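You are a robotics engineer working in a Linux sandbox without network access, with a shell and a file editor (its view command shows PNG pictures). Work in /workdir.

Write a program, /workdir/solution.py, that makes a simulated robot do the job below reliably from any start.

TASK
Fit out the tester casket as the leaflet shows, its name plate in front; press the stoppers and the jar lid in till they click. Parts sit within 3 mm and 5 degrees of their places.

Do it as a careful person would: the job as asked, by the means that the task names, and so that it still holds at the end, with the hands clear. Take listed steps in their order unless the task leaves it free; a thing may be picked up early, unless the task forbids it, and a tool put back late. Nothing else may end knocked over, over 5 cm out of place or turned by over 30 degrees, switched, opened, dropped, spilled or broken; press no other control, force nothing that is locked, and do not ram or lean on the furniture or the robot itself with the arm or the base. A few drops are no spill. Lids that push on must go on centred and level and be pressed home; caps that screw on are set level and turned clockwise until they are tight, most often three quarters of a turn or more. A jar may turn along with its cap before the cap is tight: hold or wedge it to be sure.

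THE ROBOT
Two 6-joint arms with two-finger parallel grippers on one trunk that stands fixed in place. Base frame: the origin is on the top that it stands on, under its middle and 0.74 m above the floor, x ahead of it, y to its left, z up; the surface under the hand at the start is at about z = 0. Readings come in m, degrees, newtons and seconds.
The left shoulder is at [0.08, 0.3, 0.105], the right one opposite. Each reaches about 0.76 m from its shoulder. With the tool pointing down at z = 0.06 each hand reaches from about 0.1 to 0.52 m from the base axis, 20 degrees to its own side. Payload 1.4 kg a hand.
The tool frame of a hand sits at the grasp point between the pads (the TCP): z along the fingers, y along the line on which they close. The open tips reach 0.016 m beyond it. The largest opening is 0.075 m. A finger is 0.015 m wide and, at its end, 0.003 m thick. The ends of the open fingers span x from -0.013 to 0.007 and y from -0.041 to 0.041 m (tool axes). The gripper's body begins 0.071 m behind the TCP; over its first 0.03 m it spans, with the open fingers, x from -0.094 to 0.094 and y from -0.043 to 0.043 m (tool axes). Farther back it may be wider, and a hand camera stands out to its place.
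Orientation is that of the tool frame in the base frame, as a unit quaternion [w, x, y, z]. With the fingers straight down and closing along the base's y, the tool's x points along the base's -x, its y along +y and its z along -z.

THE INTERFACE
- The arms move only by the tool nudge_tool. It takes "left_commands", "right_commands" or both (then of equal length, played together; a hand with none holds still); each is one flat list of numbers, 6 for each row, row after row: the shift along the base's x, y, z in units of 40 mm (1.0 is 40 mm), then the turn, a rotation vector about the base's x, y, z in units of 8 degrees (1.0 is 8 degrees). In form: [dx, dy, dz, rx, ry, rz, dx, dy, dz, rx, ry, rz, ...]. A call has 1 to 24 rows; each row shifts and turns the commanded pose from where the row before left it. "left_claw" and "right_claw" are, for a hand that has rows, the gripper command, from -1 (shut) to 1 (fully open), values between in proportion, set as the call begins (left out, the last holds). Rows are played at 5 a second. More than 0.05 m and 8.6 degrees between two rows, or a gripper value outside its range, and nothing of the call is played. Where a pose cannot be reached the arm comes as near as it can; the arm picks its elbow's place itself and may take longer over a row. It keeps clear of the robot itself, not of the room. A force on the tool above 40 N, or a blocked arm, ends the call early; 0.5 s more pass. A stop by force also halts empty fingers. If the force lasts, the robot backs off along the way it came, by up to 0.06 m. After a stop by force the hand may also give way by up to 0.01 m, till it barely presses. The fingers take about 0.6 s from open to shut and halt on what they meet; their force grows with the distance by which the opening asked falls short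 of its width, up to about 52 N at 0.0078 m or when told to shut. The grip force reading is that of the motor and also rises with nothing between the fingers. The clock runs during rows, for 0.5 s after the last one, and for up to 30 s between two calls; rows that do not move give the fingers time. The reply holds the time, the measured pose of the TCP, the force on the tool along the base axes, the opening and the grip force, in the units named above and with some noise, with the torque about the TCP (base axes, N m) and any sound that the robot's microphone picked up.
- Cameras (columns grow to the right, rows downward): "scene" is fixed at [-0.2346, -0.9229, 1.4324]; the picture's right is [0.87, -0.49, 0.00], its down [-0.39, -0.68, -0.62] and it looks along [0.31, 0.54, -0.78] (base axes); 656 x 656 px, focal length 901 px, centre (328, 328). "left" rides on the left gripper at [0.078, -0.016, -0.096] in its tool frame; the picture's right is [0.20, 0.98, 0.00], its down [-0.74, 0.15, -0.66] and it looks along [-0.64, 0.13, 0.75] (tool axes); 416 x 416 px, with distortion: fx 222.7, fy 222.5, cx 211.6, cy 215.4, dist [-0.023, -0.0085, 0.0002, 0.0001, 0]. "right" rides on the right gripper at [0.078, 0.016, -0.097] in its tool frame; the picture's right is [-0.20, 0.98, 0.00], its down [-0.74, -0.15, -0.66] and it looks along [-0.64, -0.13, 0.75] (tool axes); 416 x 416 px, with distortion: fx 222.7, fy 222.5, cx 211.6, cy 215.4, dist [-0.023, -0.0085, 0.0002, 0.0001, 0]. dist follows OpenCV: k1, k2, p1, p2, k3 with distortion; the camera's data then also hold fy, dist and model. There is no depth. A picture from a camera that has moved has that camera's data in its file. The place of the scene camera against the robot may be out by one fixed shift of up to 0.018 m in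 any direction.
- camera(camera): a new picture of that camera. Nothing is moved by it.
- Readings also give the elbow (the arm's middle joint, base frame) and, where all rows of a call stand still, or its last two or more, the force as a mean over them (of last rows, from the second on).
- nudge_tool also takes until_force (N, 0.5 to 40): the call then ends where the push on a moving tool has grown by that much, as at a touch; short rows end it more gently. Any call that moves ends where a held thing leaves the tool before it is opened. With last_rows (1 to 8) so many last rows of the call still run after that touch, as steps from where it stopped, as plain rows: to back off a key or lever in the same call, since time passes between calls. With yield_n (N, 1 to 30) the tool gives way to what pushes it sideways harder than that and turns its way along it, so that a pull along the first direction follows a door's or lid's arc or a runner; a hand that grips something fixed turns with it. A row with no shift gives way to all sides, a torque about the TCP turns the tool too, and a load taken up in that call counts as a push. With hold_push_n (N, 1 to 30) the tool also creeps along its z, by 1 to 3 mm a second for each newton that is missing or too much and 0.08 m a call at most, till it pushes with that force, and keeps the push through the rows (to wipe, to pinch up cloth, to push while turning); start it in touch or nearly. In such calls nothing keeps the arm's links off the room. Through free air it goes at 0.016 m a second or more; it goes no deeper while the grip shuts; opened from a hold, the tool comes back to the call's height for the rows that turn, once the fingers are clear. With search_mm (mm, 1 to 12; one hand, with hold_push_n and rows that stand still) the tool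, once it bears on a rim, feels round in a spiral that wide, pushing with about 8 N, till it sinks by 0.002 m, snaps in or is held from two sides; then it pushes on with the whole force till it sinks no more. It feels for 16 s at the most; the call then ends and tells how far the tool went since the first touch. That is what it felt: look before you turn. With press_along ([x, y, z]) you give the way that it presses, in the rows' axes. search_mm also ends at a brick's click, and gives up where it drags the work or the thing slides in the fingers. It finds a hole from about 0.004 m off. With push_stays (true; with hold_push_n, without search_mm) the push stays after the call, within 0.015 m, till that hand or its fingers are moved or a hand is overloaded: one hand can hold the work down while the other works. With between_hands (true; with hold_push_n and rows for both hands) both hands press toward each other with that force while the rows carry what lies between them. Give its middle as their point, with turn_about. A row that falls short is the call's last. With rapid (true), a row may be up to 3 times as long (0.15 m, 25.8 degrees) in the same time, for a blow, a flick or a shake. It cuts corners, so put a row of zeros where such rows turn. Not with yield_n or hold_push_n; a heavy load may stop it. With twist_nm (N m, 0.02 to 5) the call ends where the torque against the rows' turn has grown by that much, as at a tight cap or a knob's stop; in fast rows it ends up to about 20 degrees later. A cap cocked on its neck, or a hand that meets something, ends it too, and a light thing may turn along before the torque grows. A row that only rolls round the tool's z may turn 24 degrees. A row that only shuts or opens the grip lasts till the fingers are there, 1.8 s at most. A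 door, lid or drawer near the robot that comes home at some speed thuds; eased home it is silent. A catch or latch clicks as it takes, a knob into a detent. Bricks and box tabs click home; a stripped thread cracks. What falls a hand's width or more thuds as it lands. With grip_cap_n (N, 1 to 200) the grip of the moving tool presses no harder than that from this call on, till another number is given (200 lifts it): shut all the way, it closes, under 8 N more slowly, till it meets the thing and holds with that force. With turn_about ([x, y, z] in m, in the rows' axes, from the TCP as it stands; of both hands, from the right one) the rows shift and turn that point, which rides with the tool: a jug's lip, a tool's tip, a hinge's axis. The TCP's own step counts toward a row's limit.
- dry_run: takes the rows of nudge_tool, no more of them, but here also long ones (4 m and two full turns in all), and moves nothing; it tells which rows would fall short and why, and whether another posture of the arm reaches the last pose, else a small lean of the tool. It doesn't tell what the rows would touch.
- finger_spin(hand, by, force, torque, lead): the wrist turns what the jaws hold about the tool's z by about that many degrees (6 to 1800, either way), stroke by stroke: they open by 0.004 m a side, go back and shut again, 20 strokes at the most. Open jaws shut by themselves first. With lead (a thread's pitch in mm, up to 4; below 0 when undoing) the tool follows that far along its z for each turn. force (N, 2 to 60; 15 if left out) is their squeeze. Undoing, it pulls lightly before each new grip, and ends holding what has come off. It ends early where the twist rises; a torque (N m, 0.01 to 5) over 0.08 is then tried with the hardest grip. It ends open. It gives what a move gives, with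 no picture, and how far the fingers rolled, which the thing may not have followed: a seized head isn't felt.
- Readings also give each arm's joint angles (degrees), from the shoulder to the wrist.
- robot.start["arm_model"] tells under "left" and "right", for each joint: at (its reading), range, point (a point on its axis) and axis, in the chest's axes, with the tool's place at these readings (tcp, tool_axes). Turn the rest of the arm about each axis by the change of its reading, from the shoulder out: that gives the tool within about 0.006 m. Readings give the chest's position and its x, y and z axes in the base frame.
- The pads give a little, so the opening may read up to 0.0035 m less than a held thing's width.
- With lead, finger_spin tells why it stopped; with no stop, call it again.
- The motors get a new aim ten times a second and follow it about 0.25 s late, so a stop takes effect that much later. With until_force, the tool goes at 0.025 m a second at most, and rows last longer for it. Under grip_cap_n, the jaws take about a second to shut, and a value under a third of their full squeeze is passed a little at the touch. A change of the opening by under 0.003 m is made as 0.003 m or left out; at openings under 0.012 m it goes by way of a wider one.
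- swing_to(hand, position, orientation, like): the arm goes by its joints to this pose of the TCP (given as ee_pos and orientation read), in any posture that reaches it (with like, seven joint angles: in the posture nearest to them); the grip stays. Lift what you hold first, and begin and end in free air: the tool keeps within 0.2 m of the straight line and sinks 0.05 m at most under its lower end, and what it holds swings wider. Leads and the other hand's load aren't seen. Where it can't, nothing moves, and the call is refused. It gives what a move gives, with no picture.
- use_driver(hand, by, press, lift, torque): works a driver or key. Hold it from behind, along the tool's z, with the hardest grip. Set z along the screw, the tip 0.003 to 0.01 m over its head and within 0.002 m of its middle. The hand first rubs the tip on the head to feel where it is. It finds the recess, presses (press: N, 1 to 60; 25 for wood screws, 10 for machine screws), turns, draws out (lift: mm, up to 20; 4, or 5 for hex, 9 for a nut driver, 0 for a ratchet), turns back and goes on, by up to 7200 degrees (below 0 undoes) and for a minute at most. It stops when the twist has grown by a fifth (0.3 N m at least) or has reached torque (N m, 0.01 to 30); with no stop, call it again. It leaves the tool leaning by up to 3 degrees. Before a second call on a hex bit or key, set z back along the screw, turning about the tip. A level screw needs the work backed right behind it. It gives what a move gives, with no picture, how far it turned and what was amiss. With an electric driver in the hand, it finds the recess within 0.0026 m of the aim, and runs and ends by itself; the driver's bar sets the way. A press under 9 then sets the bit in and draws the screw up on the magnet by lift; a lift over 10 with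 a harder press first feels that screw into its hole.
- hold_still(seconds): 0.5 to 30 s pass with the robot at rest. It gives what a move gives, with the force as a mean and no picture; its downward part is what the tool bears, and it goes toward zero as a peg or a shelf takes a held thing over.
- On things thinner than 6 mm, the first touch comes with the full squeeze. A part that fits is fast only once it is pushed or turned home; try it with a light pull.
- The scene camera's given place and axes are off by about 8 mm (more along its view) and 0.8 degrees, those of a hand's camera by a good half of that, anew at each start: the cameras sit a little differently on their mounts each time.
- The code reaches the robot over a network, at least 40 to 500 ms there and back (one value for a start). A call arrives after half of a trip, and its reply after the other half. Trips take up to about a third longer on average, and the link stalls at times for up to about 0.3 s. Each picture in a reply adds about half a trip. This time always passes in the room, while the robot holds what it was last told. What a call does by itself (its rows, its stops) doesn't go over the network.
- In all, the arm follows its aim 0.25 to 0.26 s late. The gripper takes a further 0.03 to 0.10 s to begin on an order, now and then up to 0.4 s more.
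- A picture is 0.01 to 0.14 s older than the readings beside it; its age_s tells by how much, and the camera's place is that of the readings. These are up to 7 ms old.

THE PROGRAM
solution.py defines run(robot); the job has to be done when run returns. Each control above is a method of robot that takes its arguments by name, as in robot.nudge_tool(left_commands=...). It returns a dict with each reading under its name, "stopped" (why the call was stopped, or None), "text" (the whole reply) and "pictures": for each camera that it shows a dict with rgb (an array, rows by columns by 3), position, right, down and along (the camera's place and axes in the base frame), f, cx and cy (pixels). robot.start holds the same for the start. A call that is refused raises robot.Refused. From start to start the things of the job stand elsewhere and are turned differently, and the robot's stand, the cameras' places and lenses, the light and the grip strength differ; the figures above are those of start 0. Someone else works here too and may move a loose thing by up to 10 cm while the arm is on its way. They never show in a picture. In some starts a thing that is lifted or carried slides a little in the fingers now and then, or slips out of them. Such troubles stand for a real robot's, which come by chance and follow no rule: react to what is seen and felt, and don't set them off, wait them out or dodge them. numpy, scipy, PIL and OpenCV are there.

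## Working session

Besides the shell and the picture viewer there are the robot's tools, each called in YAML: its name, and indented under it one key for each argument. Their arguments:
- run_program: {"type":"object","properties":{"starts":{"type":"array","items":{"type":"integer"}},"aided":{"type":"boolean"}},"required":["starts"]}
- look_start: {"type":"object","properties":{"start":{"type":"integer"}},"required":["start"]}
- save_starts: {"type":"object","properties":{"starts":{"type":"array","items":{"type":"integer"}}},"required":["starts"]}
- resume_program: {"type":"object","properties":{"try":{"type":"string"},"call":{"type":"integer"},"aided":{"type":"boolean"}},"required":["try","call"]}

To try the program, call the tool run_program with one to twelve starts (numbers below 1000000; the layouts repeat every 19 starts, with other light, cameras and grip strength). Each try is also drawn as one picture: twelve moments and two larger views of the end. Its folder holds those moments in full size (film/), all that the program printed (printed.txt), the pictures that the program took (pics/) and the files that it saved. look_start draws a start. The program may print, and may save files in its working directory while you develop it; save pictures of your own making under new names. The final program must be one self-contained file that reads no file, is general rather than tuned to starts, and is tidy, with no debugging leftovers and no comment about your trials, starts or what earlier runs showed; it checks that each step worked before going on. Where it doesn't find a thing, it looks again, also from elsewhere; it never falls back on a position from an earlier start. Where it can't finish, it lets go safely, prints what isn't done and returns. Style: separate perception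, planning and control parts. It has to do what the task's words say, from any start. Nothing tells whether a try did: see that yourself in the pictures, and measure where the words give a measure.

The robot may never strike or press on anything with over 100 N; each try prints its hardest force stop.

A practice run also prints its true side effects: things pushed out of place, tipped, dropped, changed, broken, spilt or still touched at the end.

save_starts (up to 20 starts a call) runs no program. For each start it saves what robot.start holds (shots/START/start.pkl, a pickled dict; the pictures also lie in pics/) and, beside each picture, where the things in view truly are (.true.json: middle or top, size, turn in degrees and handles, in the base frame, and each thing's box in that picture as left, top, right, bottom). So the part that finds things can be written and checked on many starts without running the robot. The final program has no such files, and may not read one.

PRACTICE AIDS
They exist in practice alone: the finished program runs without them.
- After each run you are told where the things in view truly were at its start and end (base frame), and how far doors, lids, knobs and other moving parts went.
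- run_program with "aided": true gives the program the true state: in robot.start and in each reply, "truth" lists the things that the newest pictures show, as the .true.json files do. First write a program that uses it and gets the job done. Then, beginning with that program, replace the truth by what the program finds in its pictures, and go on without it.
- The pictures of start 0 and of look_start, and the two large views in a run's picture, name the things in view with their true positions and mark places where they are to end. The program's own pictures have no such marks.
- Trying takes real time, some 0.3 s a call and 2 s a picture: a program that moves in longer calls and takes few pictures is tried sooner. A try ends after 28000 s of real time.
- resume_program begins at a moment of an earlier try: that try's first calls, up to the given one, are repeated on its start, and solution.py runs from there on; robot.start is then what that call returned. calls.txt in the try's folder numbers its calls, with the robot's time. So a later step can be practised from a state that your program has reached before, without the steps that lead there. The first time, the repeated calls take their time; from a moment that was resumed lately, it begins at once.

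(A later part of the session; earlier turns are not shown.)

View /workdir/v/a.png

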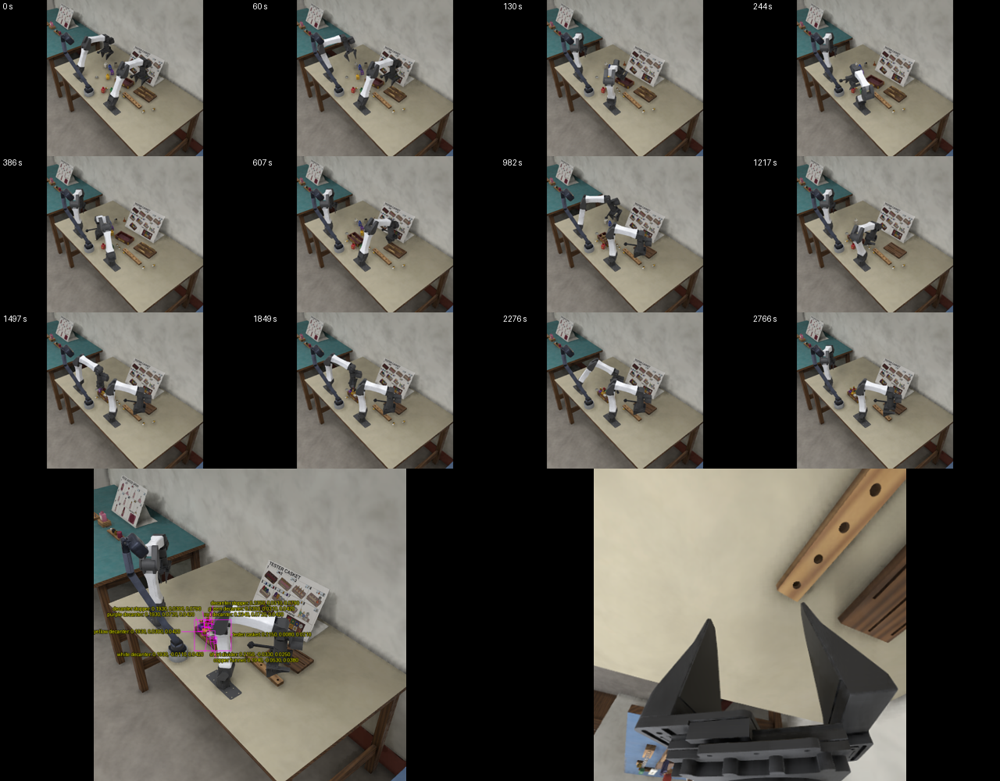

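```bash
cd /workdir && cat src/a_base.py src/b_shapes.py
```

```text
"""Fit out the tester casket as its leaflet shows, name plate towards the robot.

The file has four parts:
  geometry    frames, the arm's kinematics and the sizes of the parts
  perception  pictures, edge models, the calibration of the arms, finding the parts
  planning    clearances, grasps, places and paths
  control     moving the arms, and the steps of the job
Lengths are in metres and angles in degrees, but for twists, which hold radians.
"""
import contextlib
import copy
import itertools
from dataclasses import dataclass, field, replace

import cv2
import numpy as np
from scipy import ndimage
from scipy.sparse.csgraph import dijkstra
from scipy.spatial.transform import Rotation

# ======================================================================================
# Geometry
# ======================================================================================

MM = 0.001
DEG = np.pi / 180
UP = np.array([0.0, 0.0, 1.0])
SIDES = {"left": 1, "right": -1}
ARM_BASES = {side: np.array([0.06, 0.3 * sign, 0.105]) for side, sign in SIDES.items()}


def note(*items):  # DEV
    pass  # DEV


def unit(v):
    return v / (np.linalg.norm(v, axis=-1, keepdims=True) + 1e-12)


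def wrap(angle, period=360.0):
    return (angle + period / 2) % period - period / 2


def heading(v):
    return np.arctan2(v[..., 1], v[..., 0]) / DEG


def shift(*offset):
    """The frame of a pure shift, from three numbers or from an array of vectors."""
    offset = np.asarray(offset[0] if len(offset) == 1 else offset, float)
    frame = np.zeros(offset.shape[:-1] + (4, 4)) + np.eye(4)
    frame[..., :3, 3] = offset
    return frame


def at(x, y, z):
    """The frame of a shift in mm."""
    return shift(x * MM, y * MM, z * MM)


def upwards(height):
    return shift(0, 0, height)


def turn(axis, angle):
    """The frame of a turn about 'x', 'y' or 'z'; the angle may be an array."""
    angle = np.asarray(angle, float) * DEG
    i, j = {"x": (1, 2), "y": (2, 0), "z": (0, 1)}[axis]
    frame = np.zeros(angle.shape + (4, 4)) + np.eye(4)
    frame[..., i, i] = frame[..., j, j] = np.cos(angle)
    frame[..., j, i] = np.sin(angle)
    frame[..., i, j] = -np.sin(angle)
    return frame


def on_table(x, y, yaw=0.0, z=0.0):
    return shift(x, y, z) @ turn("z", yaw)


def invert(frame):
    result = np.zeros_like(frame) + np.eye(4)
    result[..., :3, :3] = np.swapaxes(frame[..., :3, :3], -1, -2)
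    result[..., :3, 3] = -np.einsum("...ji,...j->...i", frame[..., :3, :3], frame[..., :3, 3])
    return result


def apply(frame, points):
    """Points (n by 3, or one) carried by a frame, or by each of an array of frames."""
    points = np.asarray(points, float)
    if points.ndim == 1:
        return frame[..., :3, :3] @ points + frame[..., :3, 3]
    return points @ np.swapaxes(frame[..., :3, :3], -1, -2) + frame[..., None, :3, 3]


def from_twist(twist):
    twist = np.asarray(twist, float)
    frame = shift(twist[..., :3])
    frame[..., :3, :3] = Rotation.from_rotvec(twist[..., 3:]).as_matrix()
    return frame


def to_twist(frame):
    return np.concatenate([frame[..., :3, 3], Rotation.from_matrix(frame[..., :3, :3]).as_rotvec()], -1)


def about(point, motion):
    """The motion with its turn centred on the point."""
    return shift(point) @ motion @ shift(-np.asarray(point))


def between(start, end, count):
    """Frames along the straight way from start (left out) to end."""
    step = to_twist(invert(start) @ end)
    return start @ from_twist(np.linspace(0, 1, count + 1)[1:, None] * step)


def distance(frame, other):
    return np.linalg.norm(frame[:3, 3] - other[:3, 3])


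def tilt_of(frame):
    return np.arccos(np.clip(frame[..., 2, 2], -1, 1)) / DEG


def spread(x, y, z, rx, ry, rz):
    """The covariance of a twist from its standard deviations in mm and degrees."""
    return np.diag(np.array([x * MM, y * MM, z * MM, rx * DEG, ry * DEG, rz * DEG]) ** 2)


def carried(covariance, frame):
    """The covariance of a twist about this frame, for a twist about the frame that it is given in."""
    adjoint = np.kron(np.eye(2), frame[:3, :3])
    adjoint[:3, 3:] = np.cross(frame[:3, 3], frame[:3, :3].T).T
    return adjoint @ covariance @ adjoint.T


FINGERS_DOWN = turn("y", 180)


class Linkage:
    """Kinematics of one arm. Joints: swing, shoulder, elbow, pitch, side, roll."""

    FOOT, UPPER, FORE, WRIST = 0.02, 0.264, np.hypot(0.245, 0.06), 0.074
    CRANK = np.arctan2(0.06, 0.245) / DEG
    HAND = np.array([0.044, 0.0, 0.1663])
    LOW = np.array([-148.0, -88.0, 2.0, -88.0, -88.0, -118.0])
    HIGH = np.array([148.0, 118.0, 175.0, 88.0, 88.0, 118.0])

    def __init__(self, base):
        self.base = np.asarray(base, float)

    def links(self, q):
        """The frames of the shoulder, the elbow, the wrist and the hand's root."""
        swing, shoulder, elbow, pitch, side, roll = np.moveaxis(np.asarray(q, float), -1, 0)
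        upper = shift(self.base) @ turn("z", swing) @ shift(self.FOOT, 0, 0) @ turn("y", shoulder)
        fore = upper @ shift(0, 0, self.UPPER) @ turn("y", elbow - self.CRANK)
        wrist = fore @ shift(0, 0, self.FORE) @ turn("y", pitch + self.CRANK - 180)
        hand = wrist @ shift(0, 0, -self.WRIST) @ turn("x", side) @ turn("z", roll) @ FINGERS_DOWN
        return upper, fore, wrist, hand

    def forward(self, q):
        return self.links(q)[3] @ shift(self.HAND)

    def inverse(self, tool):
        """Joint angles for tool poses; a pose out of reach gives an elbow beyond its range."""
        root = apply(tool, -self.HAND) - self.base
        swing = heading(root)
        rest = turn("z", -swing) @ tool @ FINGERS_DOWN
        pitch = np.arctan2(rest[..., 0, 2], rest[..., 2, 2])
        side = -np.arcsin(np.clip(rest[..., 1, 2], -1, 1))
        roll = np.arctan2(rest[..., 1, 0], rest[..., 1, 1])
        out = np.hypot(root[..., 0], root[..., 1]) - self.FOOT + self.WRIST * np.sin(pitch)
        up = root[..., 2] + self.WRIST * np.cos(pitch)
        cosine = (out**2 + up**2 - self.UPPER**2 - self.FORE**2) / (2 * self.UPPER * self.FORE)
        bend = np.arccos(np.clip(cosine, -1, 1))
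        lean = np.arctan2(out, up) - np.arctan2(self.FORE * np.sin(bend), self.UPPER + self.FORE * np.cos(bend))
        elbow = bend / DEG + self.CRANK
        wrist = 180 + (pitch - lean) / DEG - elbow
        return np.stack([swing, lean / DEG, np.where(cosine < 1, elbow, -90), wrist, side / DEG, roll / DEG], -1)

    def margin(self, q):
        """Degrees left to the nearest joint end; a nearly straight elbow counts as one."""
        ends = np.minimum(q - self.LOW, self.HIGH - q).min(-1)
        return np.minimum(ends, q[..., 2] - self.CRANK - 12)

    def torques(self, q, force, point):
        """Joint torques from a force on the hand at a point (both in the base frame)."""
        upper, fore, wrist, hand = self.links(q)
        axes = np.stack([upper[..., :3, 1] * 0 + UP, upper[..., :3, 1], fore[..., :3, 1], wrist[..., :3, 1],
                         wrist[..., :3, 0], -hand[..., :3, 2]], -2)
        pivots = np.stack([upper[..., :3, 3] * 0 + self.base] + [f[..., :3, 3] for f in (upper, fore, wrist, hand, hand)], -2)
        return (axes * np.cross(np.asarray(point)[..., None, :] - pivots, force)).sum(-1)

    def weight_torques(self, q):
        upper, fore, wrist, hand = self.links(q)
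        torques = self.torques(q, -9.8 * UP, apply(hand, [0.015, 0, 0.04]))
        torques[..., :2] += self.torques(q, -13 * UP, fore[..., :3, 3])[..., :2]
        torques[..., :3] += self.torques(q, -9.8 * UP, wrist[..., :3, 3])[..., :3]
        return torques
# ======================================================================================
# Geometry: the shapes of the parts and of the hand (sizes in mm)
# ======================================================================================


def stroke(*corners, step=2.5):
    """Edge points (place and direction) along the lines from corner to corner."""
    points = []
    for start, end in zip(np.array(corners[:-1], float), np.array(corners[1:], float)):
        length = np.linalg.norm(end - start)
        trim = min(0.3, 2.0 / length)
        shares = np.linspace(trim, 1 - trim, max(1, int(length / step)))[:, None]
        points.append(np.c_[(start + shares * (end - start)) * MM, np.tile(unit(end - start), (len(shares), 1))])
    return np.vstack(points)


def rectangle(half_x, half_y, z):
    return [(sx * half_x, sy * half_y, z) for sx, sy in ((1, 1), (-1, 1), (-1, -1), (1, -1), (1, 1))]


def box_edges(half_x, half_y, height, step=2.5):
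    foot, top = rectangle(half_x, half_y, 0), rectangle(half_x, half_y, height)
    return np.vstack([stroke(*corners, step=step) for corners in [foot, top, *zip(foot[:4], top)]])


def block(half_x, half_y, bottom, top, x=0.0, y=0.0, rounding=0.0):
    return np.array([x, y, (bottom + top) / 2, half_x, half_y, (top - bottom) / 2, rounding]) * MM


def drum(radius, bottom, top):
    return block(radius, radius, bottom, top, rounding=radius)


def passages(blocks, eye, rays, margin):
    """At what multiples of itself each ray from the eye enters and leaves each of the blocks."""
    slopes = 1 / (rays + 1e-9)[:, None]
    middle, half = (blocks[:, :3] - eye) * slopes, np.abs((blocks[:, 3:6] + margin) * slopes)
    return (middle - half).max(-1), (middle + half).min(-1)


def crossed(blocks, eye, points, margin):
    """Whether the sight lines from the eye to the points pass through any of the blocks."""
    enter, leave = passages(blocks, eye, points - eye, margin)
    return ((enter < leave) & (enter < 1) & (leave > 0)).any(1)


class Shape:
    """A solid that stands on z = 0: blocks that cover it, and the edges that a picture shows of it.

    A turned part has a profile of (radius, z), from the bottom up and over the top inwards;
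    creases are the corners of the profile that show as rings even where they are no outline.
    With a bevel, the lines are the edges of the first block, rounded by that radius, and show only as outlines.
    """

    def __init__(self, blocks, lines=np.zeros((0, 6)), profile=(), creases=(), bevel=0.0):
        self.blocks, self.lines, self.bevel = np.array(blocks), lines, bevel * MM
        self.profile, self.creases = np.array(profile, float).reshape(-1, 2) * MM, creases
        signs = np.array(list(itertools.product((-1, 1), repeat=3)))
        self.corners = (self.blocks[:, None, :3] + self.blocks[:, None, 3:6] * signs).reshape(-1, 3)
        self.middle = (self.corners.min(0) + self.corners.max(0)) / 2
        self.radius = np.linalg.norm(self.corners - self.middle, axis=1).max()
        grid = np.array(list(itertools.product(np.linspace(-1, 1, 5), (-1, 0, 1), (-1, 1))))
        skin = (self.blocks[:, None, :3] + self.blocks[:, None, 3:6] * grid).reshape(-1, 3)
        self.skin = skin[self.distance(skin) < 1.5 * MM]

    def distance(self, points):
        """How far points (in the shape's frame) are outside it."""
        beyond = np.abs(points[..., None, :] - self.blocks[:, :3]) - self.blocks[:, 3:6]
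        x, y, z = beyond[..., 0] + self.blocks[:, 6], beyond[..., 1] + self.blocks[:, 6], beyond[..., 2]
        flat = np.hypot(np.maximum(x, 0), np.maximum(y, 0)) + np.minimum(np.maximum(x, y), 0) - self.blocks[:, 6]
        return (np.hypot(np.maximum(flat, 0), np.maximum(z, 0)) + np.minimum(np.maximum(flat, z), 0)).min(-1)

    def edges(self, eye):
        """The edge points that can be seen from the eye (in the shape's frame)."""
        edges = np.vstack([self._bevelled(eye) if self.bevel else self.lines, *self._outline(eye)])
        square = self.blocks[self.blocks[:, 6] < self.blocks[:, 3] / 2]
        end_on = np.abs((edges[:, 3:] * unit(edges[:, :3] - eye)).sum(1)) > 0.97
        hidden = end_on | crossed(square, eye, edges[:, :3], -0.9 * MM)
        if len(self.profile):
            steps = np.array([1.5, 3, 5, 8, 12, 17, 24, 34])[:, None, None] * MM
            probes = edges[:, :3] + steps * unit(eye - edges[:, :3])
            outer = self.profile[:self.profile[:, 1].argmax() + 1]
            radii = np.interp(probes[..., 2], outer[:, 1], outer[:, 0], left=0, right=0)
            hidden |= (np.hypot(probes[..., 0], probes[..., 1]) < radii - 0.25 * MM).any(0)
        return edges[~hidden]

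    def _bevelled(self, eye):
        points, along = self.lines[:, :3], self.lines[:, 3:]
        outward = np.sign(points - self.blocks[0, :3]) * (np.abs(along) < 0.5)
        across = unit(np.cross(along, points - eye))
        share = (across * outward).sum(1, keepdims=True)
        return np.c_[points + self.bevel * (across * np.sign(share) - outward), along][np.abs(share[:, 0]) > 0.95]

    def _outline(self, eye):
        away, towards = np.hypot(eye[0], eye[1]) + 1e-9, np.arctan2(eye[1], eye[0])

        def facing(index, angles):
            (r0, z0), (r1, z1) = self.profile[index:index + 2]
            return (z1 - z0) * (away * np.cos(angles - towards) - r0) - (r1 - r0) * (eye[2] - z0) > 0

        for index, ((r0, z0), (r1, z1)) in enumerate(zip(self.profile[:-1], self.profile[1:])):
            cosine = (r0 + (r1 - r0) * (eye[2] - z0) / (z1 - z0)) / away if z1 > z0 else 2
            for angle in towards + np.arccos(cosine) * np.array([1, -1]) if abs(cosine) < 1 else ():
                outward = np.array([np.cos(angle), np.sin(angle), 0])
                yield stroke((r0 * outward + z0 * UP) / MM, (r1 * outward + z1 * UP) / MM, step=1.5)
            if index:
                angles = np.linspace(0, 2 * np.pi, int(r0 / (0.25 * MM)), endpoint=False)
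                below, above = facing(index - 1, angles), facing(index, angles)
                angles = angles[below | above if index in self.creases else below != above]
                cos, sin = np.cos(angles), np.sin(angles)
                yield np.c_[r0 * cos, r0 * sin, z0 + 0 * cos, -sin, cos, 0 * cos]


def panel(half_length, slots=()):
    """A divider, with slots in its top edge."""
    stops = [-half_length] + [slot + side * 2.35 for slot in slots for side in (-1, 1)] + [half_length]
    lines = [stroke((-half_length, y, 0), (half_length, y, 0), step=4) for y in (-2, 2)]
    lines += [stroke((x, y, 0), (x, y, 30), step=6) for x in (-half_length, half_length) for y in (-2, 2)]
    lines += [stroke((x0, y, 30), (x1, y, 30)) for x0, x1 in zip(stops[::2], stops[1::2]) for y in (-2, 2)]
    lines += [stroke((x, -2.6, 30), (x, 2.6, 30), step=1) for x in stops]
    return Shape([block(half_length, 2, 0, 30)], np.vstack(lines))


FLOOR, RIM = 10.5 * MM, 41 * MM
CASKET = Shape([block(93, 51, 0, 11)] + [block(93, 5.5, 0, 41, y=y) for y in (-45.5, 45.5)]
               + [block(5.5, 51, 0, 41, x=x) for x in (-87.5, 87.5)],
               np.vstack([box_edges(93, 51, 41, step=3.5), stroke(*rectangle(82, 40, 41), step=3.5)]))
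LONG_DIVIDER, SHORT_DIVIDER = panel(85.5, (-42, 0, 42)), panel(43.5)
DECANTER = Shape([block(17.5, 17.5, 0, 45, rounding=2), drum(11.5, 45, 49), drum(9.5, 49, 63)],
                 box_edges(16.8, 16.8, 44.5, step=2),
                 [(11.7, 46), (9, 49), (9, 60), (9.6, 61), (9.6, 63), (5.8, 63), (5.5, 58)], creases=(5,), bevel=1.5)
JAR = Shape([drum(17.5, 0, 56)], profile=[(0, 0), (17.7, 0), (17.7, 55), (15.8, 55), (15.8, 45)], creases=(3,))
FUNNEL = Shape([drum(17.5, 0, 8), drum(14, 8, 16), drum(9, 16, 26), drum(4, 26, 56)],
               profile=[(0, 0), (17.7, 0), (17.7, 3), (4, 27.5), (2.7, 55.7), (0, 55.7)], creases=(4,))
LID = Shape([drum(17.5, 0, 13), drum(6, 13, 27)],
            profile=[(0, 8), (17.6, 8), (17.6, 9), (6, 13), (6, 24.2), (4, 26.2), (0, 26.7)])
STOPPER = Shape([drum(5.5, 0, 11.5), drum(9, 11.5, 26), drum(7, 26, 32), drum(3, 32, 38.5)],
                profile=[(0, 0), (3.9, 0), (5.3, 2), (5.3, 11.4), (8.4, 11.4), (8.4, 25), (6.5, 29.5), (2.3, 34.5),
                         (0.5, 38.5)], creases=(3,))

DIVIDER_RACK = Shape([block(104, 60, 0, 18)], box_edges(104, 60, 18, step=5))
STOPPER_RACK = Shape([block(126, 19, 0, 20)], box_edges(126, 19, 20, step=5))
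LEAFLET = Shape([block(80 - 0.29 * low, 215, low, high, x=80 + 0.29 * low)
                 for low, high in itertools.pairwise((0, 20, 50, 90, 140, 200, 270))],
                stroke((60, 212, 104), (0, 212, 0), (0, -212, 0), (60, -212, 104), step=5))
ARM_FOOT = Shape([block(38, 102, 0, 6), drum(42, 0, 130)])
POLE = Shape([drum(56, 0, 60), drum(30, 60, 200)])

# Room that a hand has to keep out of: round the robot's own parts, and where things may be that are not found yet.
ROUND_FOOT = Shape([block(52, 116, 0, 42, rounding=20), drum(50, 0, 150)])
ROUND_POLE = Shape([drum(58, 0, 60), drum(52, 60, 400)])
ROUND_PARKED_ARM = Shape([drum(70, 0, 480), block(150, 90, 110, 480, x=130)])
OVER_TABLE = Shape([block(450, 700, 0, 66, x=300)])
BEFORE_LEAFLET = Shape([block(200, 420, 0, 400, x=650)])
BACK_WALL = Shape([block(50, 800, 0, 800, x=760)])

# Cuts through a finger: z, the x of its heel, and the y of its inner and outer face less half the opening.
FINGER_CUTS = np.array([(15.5, -3.5, -0.15, 2.4), (-14, -29.8, 0.6, 7.6), (-29, -46, 1.4, 13.9), (-42, -68, 2.2, 19.4),
                        (-51, -98, 2.8, 24.5), (-68, -98, 3.5, 25)])
FINGER_FRONT = 6.4
FINGER_CORNERS = np.array([[(x, y, z) for x in (heel, FINGER_FRONT) for y in (inner, outer)]
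                           for z, heel, inner, outer in FINGER_CUTS])
FINGER_EDGES = np.vstack([stroke(*FINGER_CORNERS[:2, 0], step=2), stroke(*FINGER_CORNERS[:4, 3], step=2)])
FINGER_SKIN = np.vstack([FINGER_CORNERS[0] * MM] + [
    stroke(*(share * FINGER_CORNERS[:, face] + (1 - share) * FINGER_CORNERS[:, face + 2]), step=step)[:, :3]
    for face in (0, 1) for share, step in ((0, 7), (0.35, 12), (0.7, 12), (1, 7))])
FINGER_HEEL = stroke(*FINGER_CORNERS[1:, 0], step=5)[:, :3]
HAND_BODY = Shape([block(54, 62, -100, -66, x=-44)])
HAND_BALLS = np.array([(x, y, -84, 19) for x in (-80, -44, -8) for y in (-40, 0, 40)]
                      + [(-44, 0, -115, 32), (-44, 0, -145, 32), (-44, 0, -175, 40), (10, 0, -120, 12),
                         (35, 0, -116, 16), (60, 0, -112, 20)]) * MM


def both_fingers(points, opening):
    """Points (or edge points) of one finger, laid out for both in the tool's frame."""
    points = points + np.eye(points.shape[-1])[1] * opening / 2
    return np.concatenate([points, points * np.tile([1, -1, 1], points.shape[-1] // 3)])


# ======================================================================================
# Geometry: the leaflet's plan, for a casket whose name plate is on its -y side
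# ======================================================================================


@dataclass(eq=False)
class Step:
    """One step of the leaflet: which part goes where, against the casket or against the part that it closes."""

    part: str
    place: np.ndarray
    host: str = None
    mouth: float = RIM - FLOOR  # how far above its place the part meets the opening
    beside: float = 0.0  # how far beside a host's opening the part bears on its rim

    @property
    def catch(self):
        """How far above its place the part stands before it is pressed home."""
        return 4 * MM if self.host else 0.0

    def __str__(self):
        return self.part + (f" of the {self.host}" if self.host else "")


CELLS = {name: upwards(FLOOR) @ at(x, y, 0) for name, x, y in (
    ("funnel", 63, -21), ("jar", 63, 21), ("blue decanter", 21, 21), ("green decanter", -21, 21), ("red decanter", -63, 21),
    ("white decanter", 21, -21), ("yellow decanter", -21, -21), ("purple decanter", -63, -21))}
STEPS = ([Step("long divider", upwards(FLOOR))]
         + [Step("short divider", upwards(FLOOR) @ at(x, 0, 0) @ turn("z", 90)) for x in (0, -42, 42)]
         + [Step(name, place) for name, place in CELLS.items()]
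         + [Step("stopper", at(0, 0, 51.5), f"{colour} decanter", 11.5 * MM, 7.5 * MM)
            for colour in ("white", "yellow", "purple", "blue", "green", "red")]
         + [Step("lid", at(0, 0, 49), "jar", 6.5 * MM, 5 * MM)])
```

```bash
cd /workdir && cat src/c_vision.py src/d_calib.py
```

```text
# ======================================================================================
# Perception: pictures and edge fitting
# ======================================================================================


class View:
    """One picture with its lens and the camera's pose as far as it is known."""

    DIRECTIONS = 12

    def __init__(self, picture):
        self.rgb = np.asarray(picture["rgb"])  # DEV
        self.focal = np.array([picture["f"], picture.get("fy", picture["f"])], float)
        self.centre = np.array([picture["cx"], picture["cy"]]) - 0.5
        self.distortion = np.array(picture.get("dist", np.zeros(5)), float)
        self.pose = shift(picture["position"])
        axes = np.c_[picture["right"], picture["down"], picture["along"]]
        self.pose[:3, :3] = Rotation.from_matrix(axes).as_matrix()
        self.smooth = cv2.GaussianBlur(np.asarray(picture["rgb"], np.float32), (0, 0), 0.55)
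        self.dim = 0.15 * float(np.median(self.smooth)) + 5
        self.clear = np.zeros(self.smooth.shape[:2], bool)
        self.clear[3:-3, 3:-3] = True
        self.posture = self.table_colour = self._distances = None

    @property
    def eye(self):
        return self.pose[:3, 3]

    def project(self, points):
        local = (points - self.eye) @ self.pose[:3, :3]
        depth = np.maximum(local[..., 2], 1e-3)
        x, y = local[..., 0] / depth, local[..., 1] / depth
        k1, k2, p1, p2 = self.distortion[:4]
        r2 = np.minimum(x * x + y * y, 2.5)
        gain = 1 + r2 * (k1 + k2 * r2)
        flat = np.stack([x * gain + 2 * p1 * x * y + p2 * (r2 + 2 * x * x),
                         y * gain + 2 * p2 * x * y + p1 * (r2 + 2 * y * y)], -1)
        return flat * self.focal + self.centre

    def rays(self, pixels):
        lens = np.array([[self.focal[0], 0, self.centre[0]], [0, self.focal[1], self.centre[1]], [0, 0, 1]])
        flat = cv2.undistortPoints(np.array(pixels, float).reshape(-1, 1, 2), lens, self.distortion)[:, 0]
        return np.c_[flat, np.ones(len(flat))] @ self.pose[:3, :3].T

    def at_height(self, pixels, z):
        rays = self.rays(pixels)
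        return self.eye + rays * (z - self.eye[2]) / np.minimum(rays[:, 2:], -1e-3)

    def lookup(self, image, pixels):
        """The image's values at the nearest pixels."""
        index = np.clip(np.rint(pixels), 0, len(self.clear) - 1).astype(int)
        return image[index[..., 1], index[..., 0]]

    def colours(self, pixels):
        grid = pixels.astype(np.float32).reshape(len(pixels), -1, 2)
        values = cv2.remap(self.smooth, grid, None, cv2.INTER_CUBIC, borderMode=cv2.BORDER_REPLICATE)
        return np.maximum(values, 0).reshape(pixels.shape[:-1] + (3,))

    def outline(self, points, margin):
        """The pixels that a convex body covers."""
        mask = np.zeros(self.clear.shape, np.uint8)
        points = points[unit(points - self.eye) @ self.pose[:3, 2] > 0.1]
        if len(points):
            hull = cv2.convexHull(np.rint(self.project(points)).astype(np.int32))
            cv2.polylines(cv2.fillPoly(mask, [hull], 1), [hull], True, 1, 2 * margin + 1)
        return mask > 0

    def cover_hand(self, tool, opening):
        for piece in both_fingers(np.concatenate([FINGER_CORNERS[:-1], FINGER_CORNERS[1:]], 1) * MM, opening):
            self.clear &= ~self.outline(apply(tool, piece), 2)
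        self.clear &= ~self.outline(apply(tool, HAND_BODY.corners), 4)
        self.clear[345:] = False

    def edge_distances(self):
        """For each direction, the distance of every pixel from an edge that runs that way, in eighths of a pixel."""
        if self._distances is None:
            image = cv2.GaussianBlur(np.log(self.smooth + self.dim), (0, 0), 0.6)
            gx, gy = cv2.Sobel(image, cv2.CV_32F, 1, 0) / 8, cv2.Sobel(image, cv2.CV_32F, 0, 1) / 8
            even, odd = (gx * gx - gy * gy).mean(2), 2 * (gx * gy).mean(2)
            angle, strength = np.arctan2(odd, even) / 2, np.sqrt(np.hypot(even, odd))
            rows, columns = np.indices(angle.shape, np.float32)
            ridge = strength > 0.03
            for sign in (1, -1):
                ridge &= strength >= cv2.remap(strength, columns + sign * np.cos(angle),
                                               rows + sign * np.sin(angle), cv2.INTER_LINEAR)
            layers = [ridge & (np.cos(2 * (angle - k * np.pi / self.DIRECTIONS)) > 0.8) for k in range(self.DIRECTIONS)]
            distances = np.stack([cv2.distanceTransform((~layer).astype(np.uint8), cv2.DIST_L2, 3) for layer in layers])
            self._distances = np.minimum(8 * distances + 0.5, 255).astype(np.uint8)
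        return self._distances


@dataclass
class Fit:
    """A model laid on a picture."""

    pose: np.ndarray
    information: np.ndarray  # what the picture alone tells about a twist of the pose
    support: float  # the share of the visible edge points that lie on an edge
    count: int  # how many edge points were visible
    surprise: float  # how far the pose is from the expected one, in standard deviations
    tint: float = 1.0  # how well the colours inside the edges are the thing's

    @property
    def merit(self):
        """Near 1 for a thing that is plainly there, under 0.5 for one that is not."""
        return self.support * min(1.0, self.count / 22) * min(1.0, self.tint / 0.35)

    @property
    def holds(self):
        """Whether a thing that was expected is there; many edges outweigh a colour that gloss or shade has changed."""
        return self.merit > 0.5 or (self.support > 0.72 and self.count > 100)


NO_FIT = Fit(np.eye(4), np.zeros((6, 6)), 0.0, 0, 0.0)


def edge_pixels(view, edges, poses):
    """Where edge points fall in the picture, and the edges' normals there."""
    pixels = view.project(apply(poses, edges[:, :3]))
    along = unit(view.project(apply(poses, edges[:, :3] + 2e-4 * edges[:, 3:6])) - pixels)
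    return pixels, along[..., ::-1] * [-1, 1]


def rough_scores(view, edges, poses, blur):
    """How well each of many poses puts the edges on like-directed edges of the picture."""
    pixels, normals = edge_pixels(view, edges, poses)
    layer = np.rint(heading(normals) / 180 * view.DIRECTIONS).astype(int) % view.DIRECTIONS
    index = np.clip(np.rint(pixels), 0, len(view.clear) - 1).astype(int)
    near = np.exp(-0.5 * (np.arange(256) / (8 * blur)) ** 2)[view.edge_distances()[layer, index[..., 1], index[..., 0]]]
    return np.where(view.clear[index[..., 1], index[..., 0]], near, 0.35).mean(-1)


def seek_edges(view, pixels, normals, reach):
    """Offsets along the normals to the likeliest edge, and its contrast."""
    steps = np.arange(-reach - 1, reach + 1.01, 0.5)
    line = pixels[:, None] + steps[:, None] * normals[:, None]
    sideways = (normals[:, ::-1] * [1, -1])[:, None]
    profile = view.colours(np.stack([line - sideways, line, line + sideways], 2)).mean(2)
    change = profile[:, 2:] - profile[:, :-2]
    slope = np.linalg.norm(change, axis=-1)
    contrast = np.linalg.norm(change / (profile[:, 1:-1] + view.dim), axis=-1)[:, 1:-1]
    before, middle, after = slope[:, :-2], slope[:, 1:-1], slope[:, 2:]
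    contrast = contrast * ((middle >= before) & (middle > after))
    offsets = steps[2:-2] + 0.25 * (before - after) / np.minimum(before - 2 * middle + after, -1e-6)
    best = np.arange(len(pixels)), (np.sqrt(contrast) * np.exp(-0.5 * (steps[2:-2] / reach) ** 2)).argmax(1)
    return np.clip(offsets[best], -reach - 1, reach + 1), contrast[best]


def refine(view, model, expected, covariance, start=None, reaches=(3, 2, 1.5, 1.5)):
    """Pull a model onto the picture's edges. model(pose) gives its visible edge points."""
    twist = np.zeros(6) if start is None else start.copy()
    stiffness = np.linalg.inv(covariance)
    nudges = np.vstack([np.zeros(6), 1e-5 * np.eye(6)])
    for reach in reaches:
        pose = expected @ from_twist(twist)
        edges = model(pose)
        edges = edges[view.lookup(view.clear, view.project(apply(pose, edges[:, :3])))]
        if len(edges) < 8:
            return Fit(expected, np.zeros((6, 6)), 0.0, len(edges), 0.0)
        pixels, normals = edge_pixels(view, edges, pose)
        offsets, contrast = seek_edges(view, pixels, normals, reach)
        found = pixels + offsets[:, None] * normals
        trust = np.clip(contrast / 0.08 - 0.4, 0, 1) * min(1.0, 60 / len(edges)) / (reach / 3) ** 2
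        for _ in range(3):
            trial = view.project(apply(expected @ from_twist(twist + nudges), edges[:, :3]))
            misses = ((trial - found) * normals).sum(-1)
            slopes = (misses[1:] - misses[0]).T / 1e-5
            weights = trust / (1 + (misses[0] * 2.5 / reach) ** 2) ** 2
            information = slopes.T @ (slopes * weights[:, None])
            twist -= np.linalg.solve(information + stiffness, slopes.T @ (weights * misses[0]) + stiffness @ twist)
    support = np.mean((np.abs(misses[0]) < 0.8) & (contrast > 0.05))
    return Fit(expected @ from_twist(twist), information, support, len(edges), np.sqrt(twist @ stiffness @ twist))


def locate(view, model, expected, covariance, tint=None, samples=2400, keep=4):
    """Search all round the expected pose, then refine the best few guesses. tint(poses) rates their colours."""
    edges = model(expected)
    if len(edges) < 8:
        return Fit(expected, np.zeros((6, 6)), 0.0, 0, 0.0)
    edges = edges[np.linspace(0, len(edges) - 1, min(80, len(edges))).astype(int)]
    random, root = np.random.default_rng(0), np.linalg.cholesky(covariance)
    guesses = np.zeros((1, 6))
    for scatter, blur, share in ((1.2, 2.2, 1.0), (0.3, 1.5, 0.5), (0.1, 1.2, 0.25)):
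        guesses = np.repeat(guesses, int(samples * share) // len(guesses), 0)
        guesses = guesses + scatter * random.normal(size=guesses.shape)
        poses = expected @ from_twist(guesses @ root.T)
        scores = rough_scores(view, edges, poses, blur) + (0.4 * tint(poses) if tint else 0)
        guesses = guesses[np.argsort(0.003 * (guesses**2).sum(1) - scores)[:30]]
    fits = [refine(view, model, expected, covariance, start) for start in [*(guesses[:keep] @ root.T), None]]
    for fit in fits if tint else ():
        fit.tint = tint(fit.pose)
    return max(fits, key=lambda fit: fit.support * min(1.0, fit.count / 30) + 0.4 * fit.tint - 0.004 * fit.surprise**2)
# ======================================================================================
# Perception: where the hands and cameras truly are
# ======================================================================================


@dataclass
class Posture:
    """An arm as its motors tell it: the angles, on which side of its play each joint is, and a load's torques."""

    side: str
    angles: np.ndarray
    play: np.ndarray = 0
    torques: np.ndarray = 0


class Calibration:
    """Least squares over the errors of both arms and the places of landmarks on the table.

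    An arm has 30 numbers: for each joint an offset, a sag under load and a play (degrees), a
    twist for its camera's mount, and a twist of the whole arm about the tool's place at rest,
    where the readings are nearly right. A landmark has three: x, y and yaw.
    """

    USUAL = np.r_[np.zeros(6), 0, 0.04, 0.06, 0.5, 1.0, 0.5, -0.16, -0.03, -0.01, -0.01, -0.04, -0.05,
                  np.zeros(10), -1.0 * DEG, 0]
    DOUBT = np.r_[0.8, 0.7, 0.8, 3.5, 2.0, 3.5, 1e-3, 0.04, 0.06, 0.3, 0.6, 1.0, 0.05, 0.03, 0.03, 0.03, 0.04, 0.06,
                  4 * MM, 4 * MM, 8 * MM, [0.45 * DEG] * 3, [2 * MM] * 3, 0.3 * DEG, 0.5 * DEG, 0.2 * DEG]
    JITTER = np.array([0.06, 0.05, 0.05, 0.08, 0.08, 0.1])
    BLOCKS = {"left": np.arange(30), "right": np.arange(30, 60)}

    def __init__(self, linkages, mounts, rests):
        self.linkages, self.mounts, self.rests = linkages, mounts, rests
        self.prior, self.doubt = np.tile(self.USUAL, 2), np.tile(self.DOUBT, 2)
        self.values, self.covariance = self.prior.copy(), np.diag(self.doubt**2)
        self.sightings = []

    def _errors(self, posture, numbers):
        """True joint angles less the read ones."""
        load = self.linkages[posture.side].weight_torques(posture.angles) + posture.torques
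        return numbers[..., :6] + numbers[..., 6:12] * load + numbers[..., 12:18] * posture.play

    def _footing(self, side, numbers):
        linkage, rest = self.linkages[side], self.rests[side]
        bent = linkage.forward(rest + self._errors(Posture(side, rest), numbers))
        return shift(linkage.forward(rest)[:3, 3]) @ from_twist(numbers[..., 24:30]) @ shift(-bent[..., :3, 3])

    def tool(self, posture, numbers=None):
        """The true pose of the tool."""
        numbers = self.values[self.BLOCKS[posture.side]] if numbers is None else numbers
        bent = self.linkages[posture.side].forward(posture.angles + self._errors(posture, numbers))
        return self._footing(posture.side, numbers) @ bent

    def angles(self, side, tool, play=0, torques=0):
        """The joint readings at which the tool truly has this pose."""
        numbers = self.values[self.BLOCKS[side]]
        true = self.linkages[side].inverse(invert(self._footing(side, numbers)) @ tool)
        return true - self._errors(Posture(side, true - numbers[:6], play, torques), numbers)

    def mount(self, side, numbers=None):
        numbers = self.values[self.BLOCKS[side]] if numbers is None else numbers
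        return self.mounts[side] @ from_twist(numbers[..., 18:24])

    def camera(self, posture):
        return self.tool(posture) @ self.mount(posture.side)

    def add_landmark(self, pose):
        """A new landmark near the pose; gives the indices of its numbers."""
        first = len(self.values)
        place, doubt = [pose[0, 3], pose[1, 3], heading(pose[:3, 0])], np.array([0.03, 0.03, 10.0])
        self.prior, self.doubt = np.r_[self.prior, place], np.r_[self.doubt, doubt]
        self.values = np.r_[self.values, place]
        self.covariance = np.pad(self.covariance, (0, 3))
        self.covariance[first:, first:] = np.diag(doubt**2)
        return np.arange(first, first + 3)

    def place(self, landmark):
        return on_table(*self.values[landmark])

    def _predict(self, posture, landmark):
        """A landmark (or, with None, the tool) as seen from the hand's camera, with its slopes."""
        indices = self.BLOCKS[posture.side] if landmark is None else np.r_[self.BLOCKS[posture.side], landmark]
        numbers = self.values[indices] + np.vstack([np.zeros(len(indices)), 1e-5 * np.eye(len(indices))])
        seen = invert(self.mount(posture.side, numbers))
        if landmark is not None:
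            places = shift(np.c_[numbers[:, 30:32], np.zeros(len(numbers))]) @ turn("z", numbers[:, 32])
            seen = seen @ invert(self.tool(posture, numbers)) @ places
        slopes = to_twist(invert(seen[0]) @ seen[1:]).T / 1e-5
        noise = (slopes[:, :6] * self.JITTER**2) @ slopes[:, :6].T + spread(0.15, 0.15, 0.15, 0.03, 0.03, 0.03)
        return seen[0], indices, slopes, noise

    def uncertainty(self, posture, landmark):
        """The covariance of a landmark's twist against the hand's camera."""
        _, indices, slopes, noise = self._predict(posture, landmark)
        return slopes @ self.covariance[np.ix_(indices, indices)] @ slopes.T + noise

    def surprise(self, posture, landmark, seen, information):
        """By how many standard deviations a sighting differs from what was to be expected."""
        miss = to_twist(invert(self._predict(posture, landmark)[0]) @ seen)
        return np.sqrt(miss @ information @ np.linalg.solve(np.eye(6) + self.uncertainty(posture, landmark) @ information, miss))

    def _terms(self, posture, landmark, seen, information, tolerance):
        predicted, indices, slopes, noise = self._predict(posture, landmark)
        weight = information @ np.linalg.inv(np.eye(6) + noise @ information)
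        miss = to_twist(invert(predicted) @ seen)
        note("chi", posture.side, miss @ weight @ miss) if tolerance < 30 and miss @ weight @ miss > 25 else 0  # DEV
        weight = weight / (1 + (miss @ weight @ miss / tolerance) ** 2)
        wanted = slopes @ (self.values - self.prior)[indices] + miss
        return indices, slopes.T @ weight @ slopes, slopes.T @ weight @ wanted

    def observe(self, posture, landmark, seen, information):
        """Take in a sighting, given in the camera's frame, and go over all again; those that fit badly lose their weight."""
        self.sightings.append((posture, landmark, seen, information))
        for tolerance in (np.inf, np.inf, 200, 80, 40, 30, 25):
            self._solve([self._terms(*sighting, tolerance) for sighting in self.sightings])

    def _solve(self, terms):
        information, pull = np.diag(self.doubt**-2.0), np.zeros(len(self.values))
        for indices, matrix, vector in terms:
            information[np.ix_(indices, indices)] += matrix
            pull[indices] += vector
        scale = np.outer(self.doubt, self.doubt)
        self.covariance = np.linalg.inv(information * scale) * scale
        self.values = self.prior + self.covariance @ pull
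```

```bash
cd /workdir && cat src/e_bench.py src/f_lost.py
```

```text
# ======================================================================================
# Perception: measuring a thing whose place is roughly known
# ======================================================================================


def lying(radius, height):
    return at(0, 0, radius) @ turn("y", -90) @ at(0, 0, -height / 2)


UPRIGHT = np.eye(4)
IN_DIVIDER_RACK, IN_STOPPER_RACK = at(0, 0, 7), at(0, 0, 9)
LYING_STOPPER, LYING_DECANTER = lying(9, 36), lying(17.5, 50)
LYING_FUNNEL = at(0, 0, 11.5) @ turn("y", -105) @ at(0, 0, -24)

# Ranges of hue, saturation and value, in a picture that is balanced on the table's colour.
TABLE_COLOUR = np.array([1.08, 1.05, 0.87])
PAINTS = {
    "red": ((-14, 11), (0.5, 2), (0.35, 9)), "green": ((100, 175), (0.2, 2), (0.2, 9)),
    "blue": ((200, 246), (0.25, 2), (0.2, 9)), "purple": ((250, 305), (0.18, 2), (0.2, 9)),
    "yellow": ((37, 62), (0.58, 2), (0.45, 9)), "white": ((-180, 400), (-1, 0.125), (0.62, 9)),
    "gold": ((35, 64), (0.5, 2), (0.4, 9)), "copper": ((14, 33), (0.48, 2), (0.35, 9)),
    "dark": ((-180, 400), (-1, 2), (-1, 0.47)), "rosewood": ((-25, 21), (0.25, 0.75), (0.1, 1.3)),
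    "wood": ((22, 42), (0.33, 0.7), (0.25, 9)), "pale": ((33, 46), (0.3, 0.58), (0.6, 9)),
}
LOOK_ALIKES = {"stopper": "yellow decanter"}  # what passes for a part's paint when it is seen behind that part
COLOURS = ("red", "green", "blue", "purple", "yellow", "white")


def rings(*circles):
    """Points round circles that are given as (radius, z) in mm."""
    return np.array([(radius * np.cos(angle), radius * np.sin(angle), z)
                     for radius, z in circles for angle in np.arange(45, 405, 45) * DEG]).reshape(-1, 3) * MM


def lattice(xs, ys, zs):
    return np.array(list(itertools.product(xs, ys, zs)), float) * MM


# Points just inside a part that show its paint (None is the colour in its name).
MARKS = {
    LONG_DIVIDER: [("pale", lattice(range(-78, 79, 12), [0], [29.5]))],
    SHORT_DIVIDER: [("pale", lattice(range(-39, 40, 6), [0], [29.5]))],
    DECANTER: [(None, np.vstack([lattice((-14, 0, 14), (-14, 0, 14), (4, 23, 42)), rings((7, 53), (7.5, 61))]))],
    JAR: [("dark", rings((5, 54), (11, 54)))],
    FUNNEL: [("copper", np.vstack([rings((15, 2), (9, 13), (3, 25)), lattice([0], [0], range(30, 55, 3))]))],
    LID: [("white", rings((15, 8.5), (9, 10), (3.5, 22)))],
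    STOPPER: [("gold", rings((6.5, 13.5), (6.5, 23), (2.5, 31))), ("white", rings((2.5, 3)))],
}

# The shares of its edges and of its paint beyond which a part is told from its empty place in the casket.
TELLING = {LONG_DIVIDER: (0.72, 0.4), SHORT_DIVIDER: (0.75, 0.45), DECANTER: (0.85, 0.2), FUNNEL: (0.72, 0.35),
           JAR: (0.55, np.inf), STOPPER: (np.inf, 0.5), LID: (np.inf, 0.68)}


def flattened(frame):
    return on_table(frame[0, 3], frame[1, 3], heading(frame[:3, 0]))


@dataclass(eq=False)
class Thing:
    """Something on the table. Its stance is its pose against its spot on the table's plane."""

    name: str
    shape: Shape
    pose: np.ndarray = None  # None while it has not been found
    stance: np.ndarray = field(default_factory=lambda: UPRIGHT)
    place: np.ndarray = None  # its pose against the casket, once it is in there
    fallen: bool = False  # whether it came to rest by itself, so that its stance is known but roughly
    misses: tuple = ()  # the poses of the tool in which taking it came to nothing

    @property
    def spot(self):
        return flattened(self.pose @ invert(self.stance))

    @property
    def middle(self):
        return apply(self.pose, self.shape.middle)


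def in_front(view, thing, others):
    """Those of the others that may stand between the camera and the thing."""
    way, result = thing.middle - view.eye, []
    for other in others:
        share = np.clip((other.middle - view.eye) @ way / (way @ way), 0, 1)
        miss = np.linalg.norm(other.middle - view.eye - share * way)
        if other is not thing and miss < other.shape.radius + thing.shape.radius:
            result.append(other)
    return result


def unhidden(view, points, others):
    """Which of the points lie in the clear part of the picture, with none of the others before them."""
    seen = view.lookup(view.clear, view.project(points))
    for other in others:
        local = invert(other.pose)
        seen[seen] = ~crossed(other.shape.blocks, apply(local, view.eye), apply(local, points[seen]), -0.5 * MM)
    return seen


def model_of(view, thing, others):
    """A function from the thing's pose to its edge points that can be seen in the view."""
    others = in_front(view, thing, others)

    def model(pose):
        edges = thing.shape.edges(apply(invert(pose), view.eye))
        return edges[unhidden(view, apply(pose, edges[:, :3]), others)]

    return model


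def painted(view, paint):
    """How well each pixel has the paint. A burnt-out channel may truly be brighter; with all three it counts as white."""

    def match(colours):
        balanced = (colours / view.table_colour * TABLE_COLOUR).astype(np.float32)
        balanced[colours.min(-1) > 232] = 2.0
        hue, saturation, value = cv2.split(cv2.cvtColor(balanced, cv2.COLOR_RGB2HSV))
        levels = zip((wrap(hue - 145) + 145, saturation, value), PAINTS[paint], (4, 0.05, 0.1))
        return np.prod([np.clip(0.5 + np.minimum(level - low, high - level) / soft, 0, 1) for level, (low, high), soft in levels], 0)

    return np.maximum(match(view.smooth), match(view.smooth * (1 + np.float32(0.13) * (view.smooth > 250))))


def marks_of(thing):
    return [(paint or thing.name.split()[0], points) for paint, points in MARKS.get(thing.shape, ())]


def tint_of(view, thing, others):
    """A function from poses near the thing's own to the share of its telling marks that show their paint."""
    before, alike = in_front(view, thing, others), [other for other in others if other.name == LOOK_ALIKES.get(thing.name)]

    def telling(points):
        return unhidden(view, points, before) & unhidden(view, 2 * points - view.eye, alike)

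    marks = [(painted(view, paint), points[telling(apply(thing.pose, points))]) for paint, points in marks_of(thing)]

    def tint(poses):
        total = sum(view.lookup(paint, view.project(apply(poses, points))).sum(-1) for paint, points in marks)
        return (total + 0.5) / (sum(len(points) for _, points in marks) + 1)

    return tint


def measure(view, thing, others, slack=3.0, twist=3.0):
    """Fit a thing at rest that may be some mm (slack) and degrees (twist) from where it is believed.

    A decanter's round neck fits however it is turned, so with 5 degrees of doubt or more all its turns are tried.
    """
    lean = 1.5 if thing.fallen else 0.3
    doubt = carried(spread(slack, slack, 0.8, lean, lean, twist), invert(thing.stance))
    yaws = (0, 22.5, 45, -22.5) if thing.shape is DECANTER and thing.stance is UPRIGHT and twist >= 5 else (0,)
    model, tint = model_of(view, thing, others), tint_of(view, thing, others)
    fits = [locate(view, model, thing.spot @ turn("z", yaw) @ thing.stance, doubt, tint) for yaw in yaws]
    return max(fits, key=lambda fit: fit.merit + 0.04 * (fit is fits[0]))


def presence(part, fit):
    """Above 0 if a fit shows the part in the casket, by its edges or by its paint; below 0 if it shows the empty place."""
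    least_support, least_tint = TELLING[part.shape]
    return min(1, fit.count / 40) * max(fit.support - least_support, fit.tint - least_tint)


def measure_held(view, thing, others, pinch, swing):
    """Fit a thing that is pinched at that frame of its own and may have swung by some degrees; a round neck also swivels."""
    doubt = carried(spread(1.5, 0.5, 0.7, 0.4, swing, 0.7), pinch) + spread(0, 0, 0, 0, 0, 3 * (thing.shape is DECANTER))
    return locate(view, model_of(view, thing, others), thing.pose, doubt, tint_of(view, thing, others))
# ======================================================================================
# Perception: finding a part that has fallen, and may lie anyhow on anything
# ======================================================================================


def depth_map(view, others, alike):
    """For each pixel, how far its ray runs free of the table and the others; 0 where it is not clear or meets what is named alike."""
    rays = unit(view.rays(np.mgrid[1:416:3, 1:416:3].T.reshape(-1, 2)))
    depth = view.eye[2] / np.maximum(-rays[:, 2], 1e-3)
    for other in sorted(others, key=lambda other: other.name == alike):
        way, local = other.middle - view.eye, invert(other.pose)
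        near = np.flatnonzero(np.linalg.norm(np.cross(rays, way), axis=1) < other.shape.radius)
        enter, leave = passages(other.shape.blocks, apply(local, view.eye), rays[near] @ local[:3, :3].T, -1.5 * MM)
        hits = np.where((enter < leave) & (enter > 0), enter, np.inf).min(1)
        depth[near] = np.where(hits < depth[near], 0 if other.name == alike else hits, depth[near])
    return np.kron(depth.reshape(139, 139), np.ones((3, 3)))[:416, :416] * view.clear


class Room:
    """A box of cells: how much of each paint the views show there, and how far each is from all that is known."""

    def __init__(self, views, depths, paints, middle, half, pitch):
        self.low, self.pitch = np.maximum(middle - half, [-1, -1, -2 * pitch]), pitch
        axes = [np.arange(low, high, pitch) for low, high in zip(self.low, middle + half)]
        self.cells = np.stack(np.meshgrid(*axes, indexing="ij"), -1)
        totals, count = dict.fromkeys(paints, 0.0), 0.7
        for view, depth in zip(views, depths):
            pixels = view.project(self.cells)
            seen = view.lookup(depth, pixels) > np.linalg.norm(self.cells - view.eye, axis=-1)
            totals = {paint: total + seen * view.lookup(painted(view, paint), pixels) for paint, total in totals.items()}
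            count = count + seen
        self.shares = {paint: (total + 0.1) / count for paint, total in totals.items()}

    def gaps(self, others):
        cells = self.cells.reshape(-1, 3)
        gaps = cells[:, 2].copy()
        for other in others:
            near = np.flatnonzero(np.linalg.norm(cells - other.middle, axis=1) < other.shape.radius + 0.02)
            gaps[near] = np.minimum(gaps[near], other.shape.distance(apply(invert(other.pose), cells[near])))
        return gaps.reshape(self.cells.shape[:3])

    def read(self, values, points):
        index = np.clip(np.rint((points - self.low) / self.pitch).astype(int), 0, np.array(values.shape) - 1)
        return values[index[..., 0], index[..., 1], index[..., 2]]


def hull_of(shape):
    """Points on which a shape may rest."""
    return np.vstack([rings(*shape.profile / MM), shape.lines[::12, :3]])


def attitudes(room, thing, others, middle, count):
    """Poses near the middle that put the thing's marks on their paint, with none round it, and let it rest on something."""
    shape, random, gaps = thing.shape, np.random.default_rng(0), room.gaps(others)
    marks, hull = marks_of(thing), hull_of(shape)
    halo = shape.middle + random.uniform(-1, 1, (3000, 3)) * (shape.radius + 6 * MM)
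    halo = halo[np.abs(shape.distance(halo) - 5.5 * MM) < 1.5 * MM][:50]

    def scores(poses):
        inside = sum(room.read(room.shares[paint], apply(poses, points)).sum(-1) for paint, points in marks)
        around = room.read(room.shares[marks[0][0]], apply(poses, halo)).mean(-1)
        loose = np.maximum(np.abs(room.read(gaps, apply(poses, hull)).min(-1)) - 2 * MM, 0)
        return inside / sum(len(points) for _, points in marks) - 0.6 * around - 30 * loose

    poses = from_twist(np.c_[random.normal(middle, 0.3 * shape.radius, (12000, 3)), Rotation.random(12000, random).as_rotvec()])
    poses = poses[np.argsort(-scores(poses @ shift(-shape.middle)))[:60]]
    for scatter in (1.0, 0.7, 0.5, 0.3, 0.2):
        steps = scatter * random.normal(size=(len(poses) * 60, 6)) * np.repeat([3 * MM, 12 * DEG], 3)
        steps[::60] = 0
        trials = poses[:, None] @ from_twist(steps).reshape(len(poses), 60, 4, 4)
        poses = trials[np.arange(len(poses)), scores(trials @ shift(-shape.middle)).argmax(1)]
    poses, chosen = poses @ shift(-shape.middle), []
    for pose in poses[np.argsort(-scores(poses))]:
        if len(chosen) < count and all(pose[:3, 2] @ other[:3, 2] < 0.95 for other in chosen):
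            chosen.append(pose)
    return chosen


def fit_in_all(views, thing, others):
    """Lay the thing on the edges of several views at once, in any attitude; gives how well they bear it out."""
    views, centre = best_views(views, thing, others, 5), shift(thing.shape.middle)
    if len(views) < 2:
        return 0.0
    view_error = carried(spread(0.7, 0.7, 0.7, 1, 1, 1), centre)
    for size in (2.5, 1.5, 0.8):
        doubt = carried(spread(*[size] * 3, *[2.5 * size] * 3), centre)
        fits = [locate(view, model_of(view, thing, others), thing.pose, doubt, tint_of(view, thing, others), 600, 2)
                for view in views]
        weights = [np.linalg.solve(np.eye(6) + fit.information @ view_error, fit.information) * fit.merit**4 for fit in fits]
        pulls = [weight @ to_twist(invert(thing.pose) @ fit.pose) for weight, fit in zip(weights, fits)]
        thing.pose = thing.pose @ from_twist(np.linalg.solve(sum(weights) + 0.1 * np.linalg.inv(doubt), sum(pulls)))
    lowest = apply(thing.pose, hull_of(thing.shape))[:, 2].min()
    level = next((level for level in (0, FLOOR, RIM) if abs(thing.pose[2, 3] - level) < 5 * MM), None)
    standing = level is not None and tilt_of(thing.pose) < 8
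    if standing:
        thing.pose = upwards(level) @ flattened(thing.pose)
    elif lowest < 3 * MM:
        thing.pose = upwards(-lowest) @ thing.pose
    if overlaps(thing, others, 0.2):
        return 0.0
    merits = sorted(fit.merit * (0.5 + 0.5 * fit.tint) * np.exp(-fit.surprise**2 / 30) for fit in fits)
    return np.mean(merits[len(fits) // 3:]) + 0.05 * standing


def fallen_guesses(views, thing, others, middle, reach):
    """Where and how the thing may lie within reach of the middle, the likeliest first."""
    depths = [depth_map(view, others, LOOK_ALIKES.get(thing.name)) for view in views]
    paints = [paint for paint, _ in marks_of(thing)]
    room = Room(views, depths, paints[:1], np.r_[middle, 0.05], np.array([reach, reach, 0.05]), 5 * MM)
    density = ndimage.gaussian_filter(room.shares[paints[0]] ** 2 * (room.gaps(others) > 3 * MM) * over_table(room.cells), 1.3)
    peaks = np.argwhere((density == ndimage.maximum_filter(density, 7)) & (density > 0.05))
    found = []
    for peak in sorted(map(tuple, peaks), key=lambda peak: -density[peak])[:5]:
        near = Room(views, depths, paints, room.cells[peak], thing.shape.radius + 0.02, 2 * MM)
        tried = [Thing(thing.name, thing.shape, pose) for pose in attitudes(near, thing, others, room.cells[peak], 4)]
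        found.append(max([(fit_in_all(views, guess, others), guess) for guess in tried], key=lambda entry: entry[0]))
        note("fallen", thing.name, density[peak], found[-1][1].middle, found[-1][1].pose[:3, 2], found[-1][0])  # DEV
    return sorted(found, key=lambda entry: -entry[0])
```

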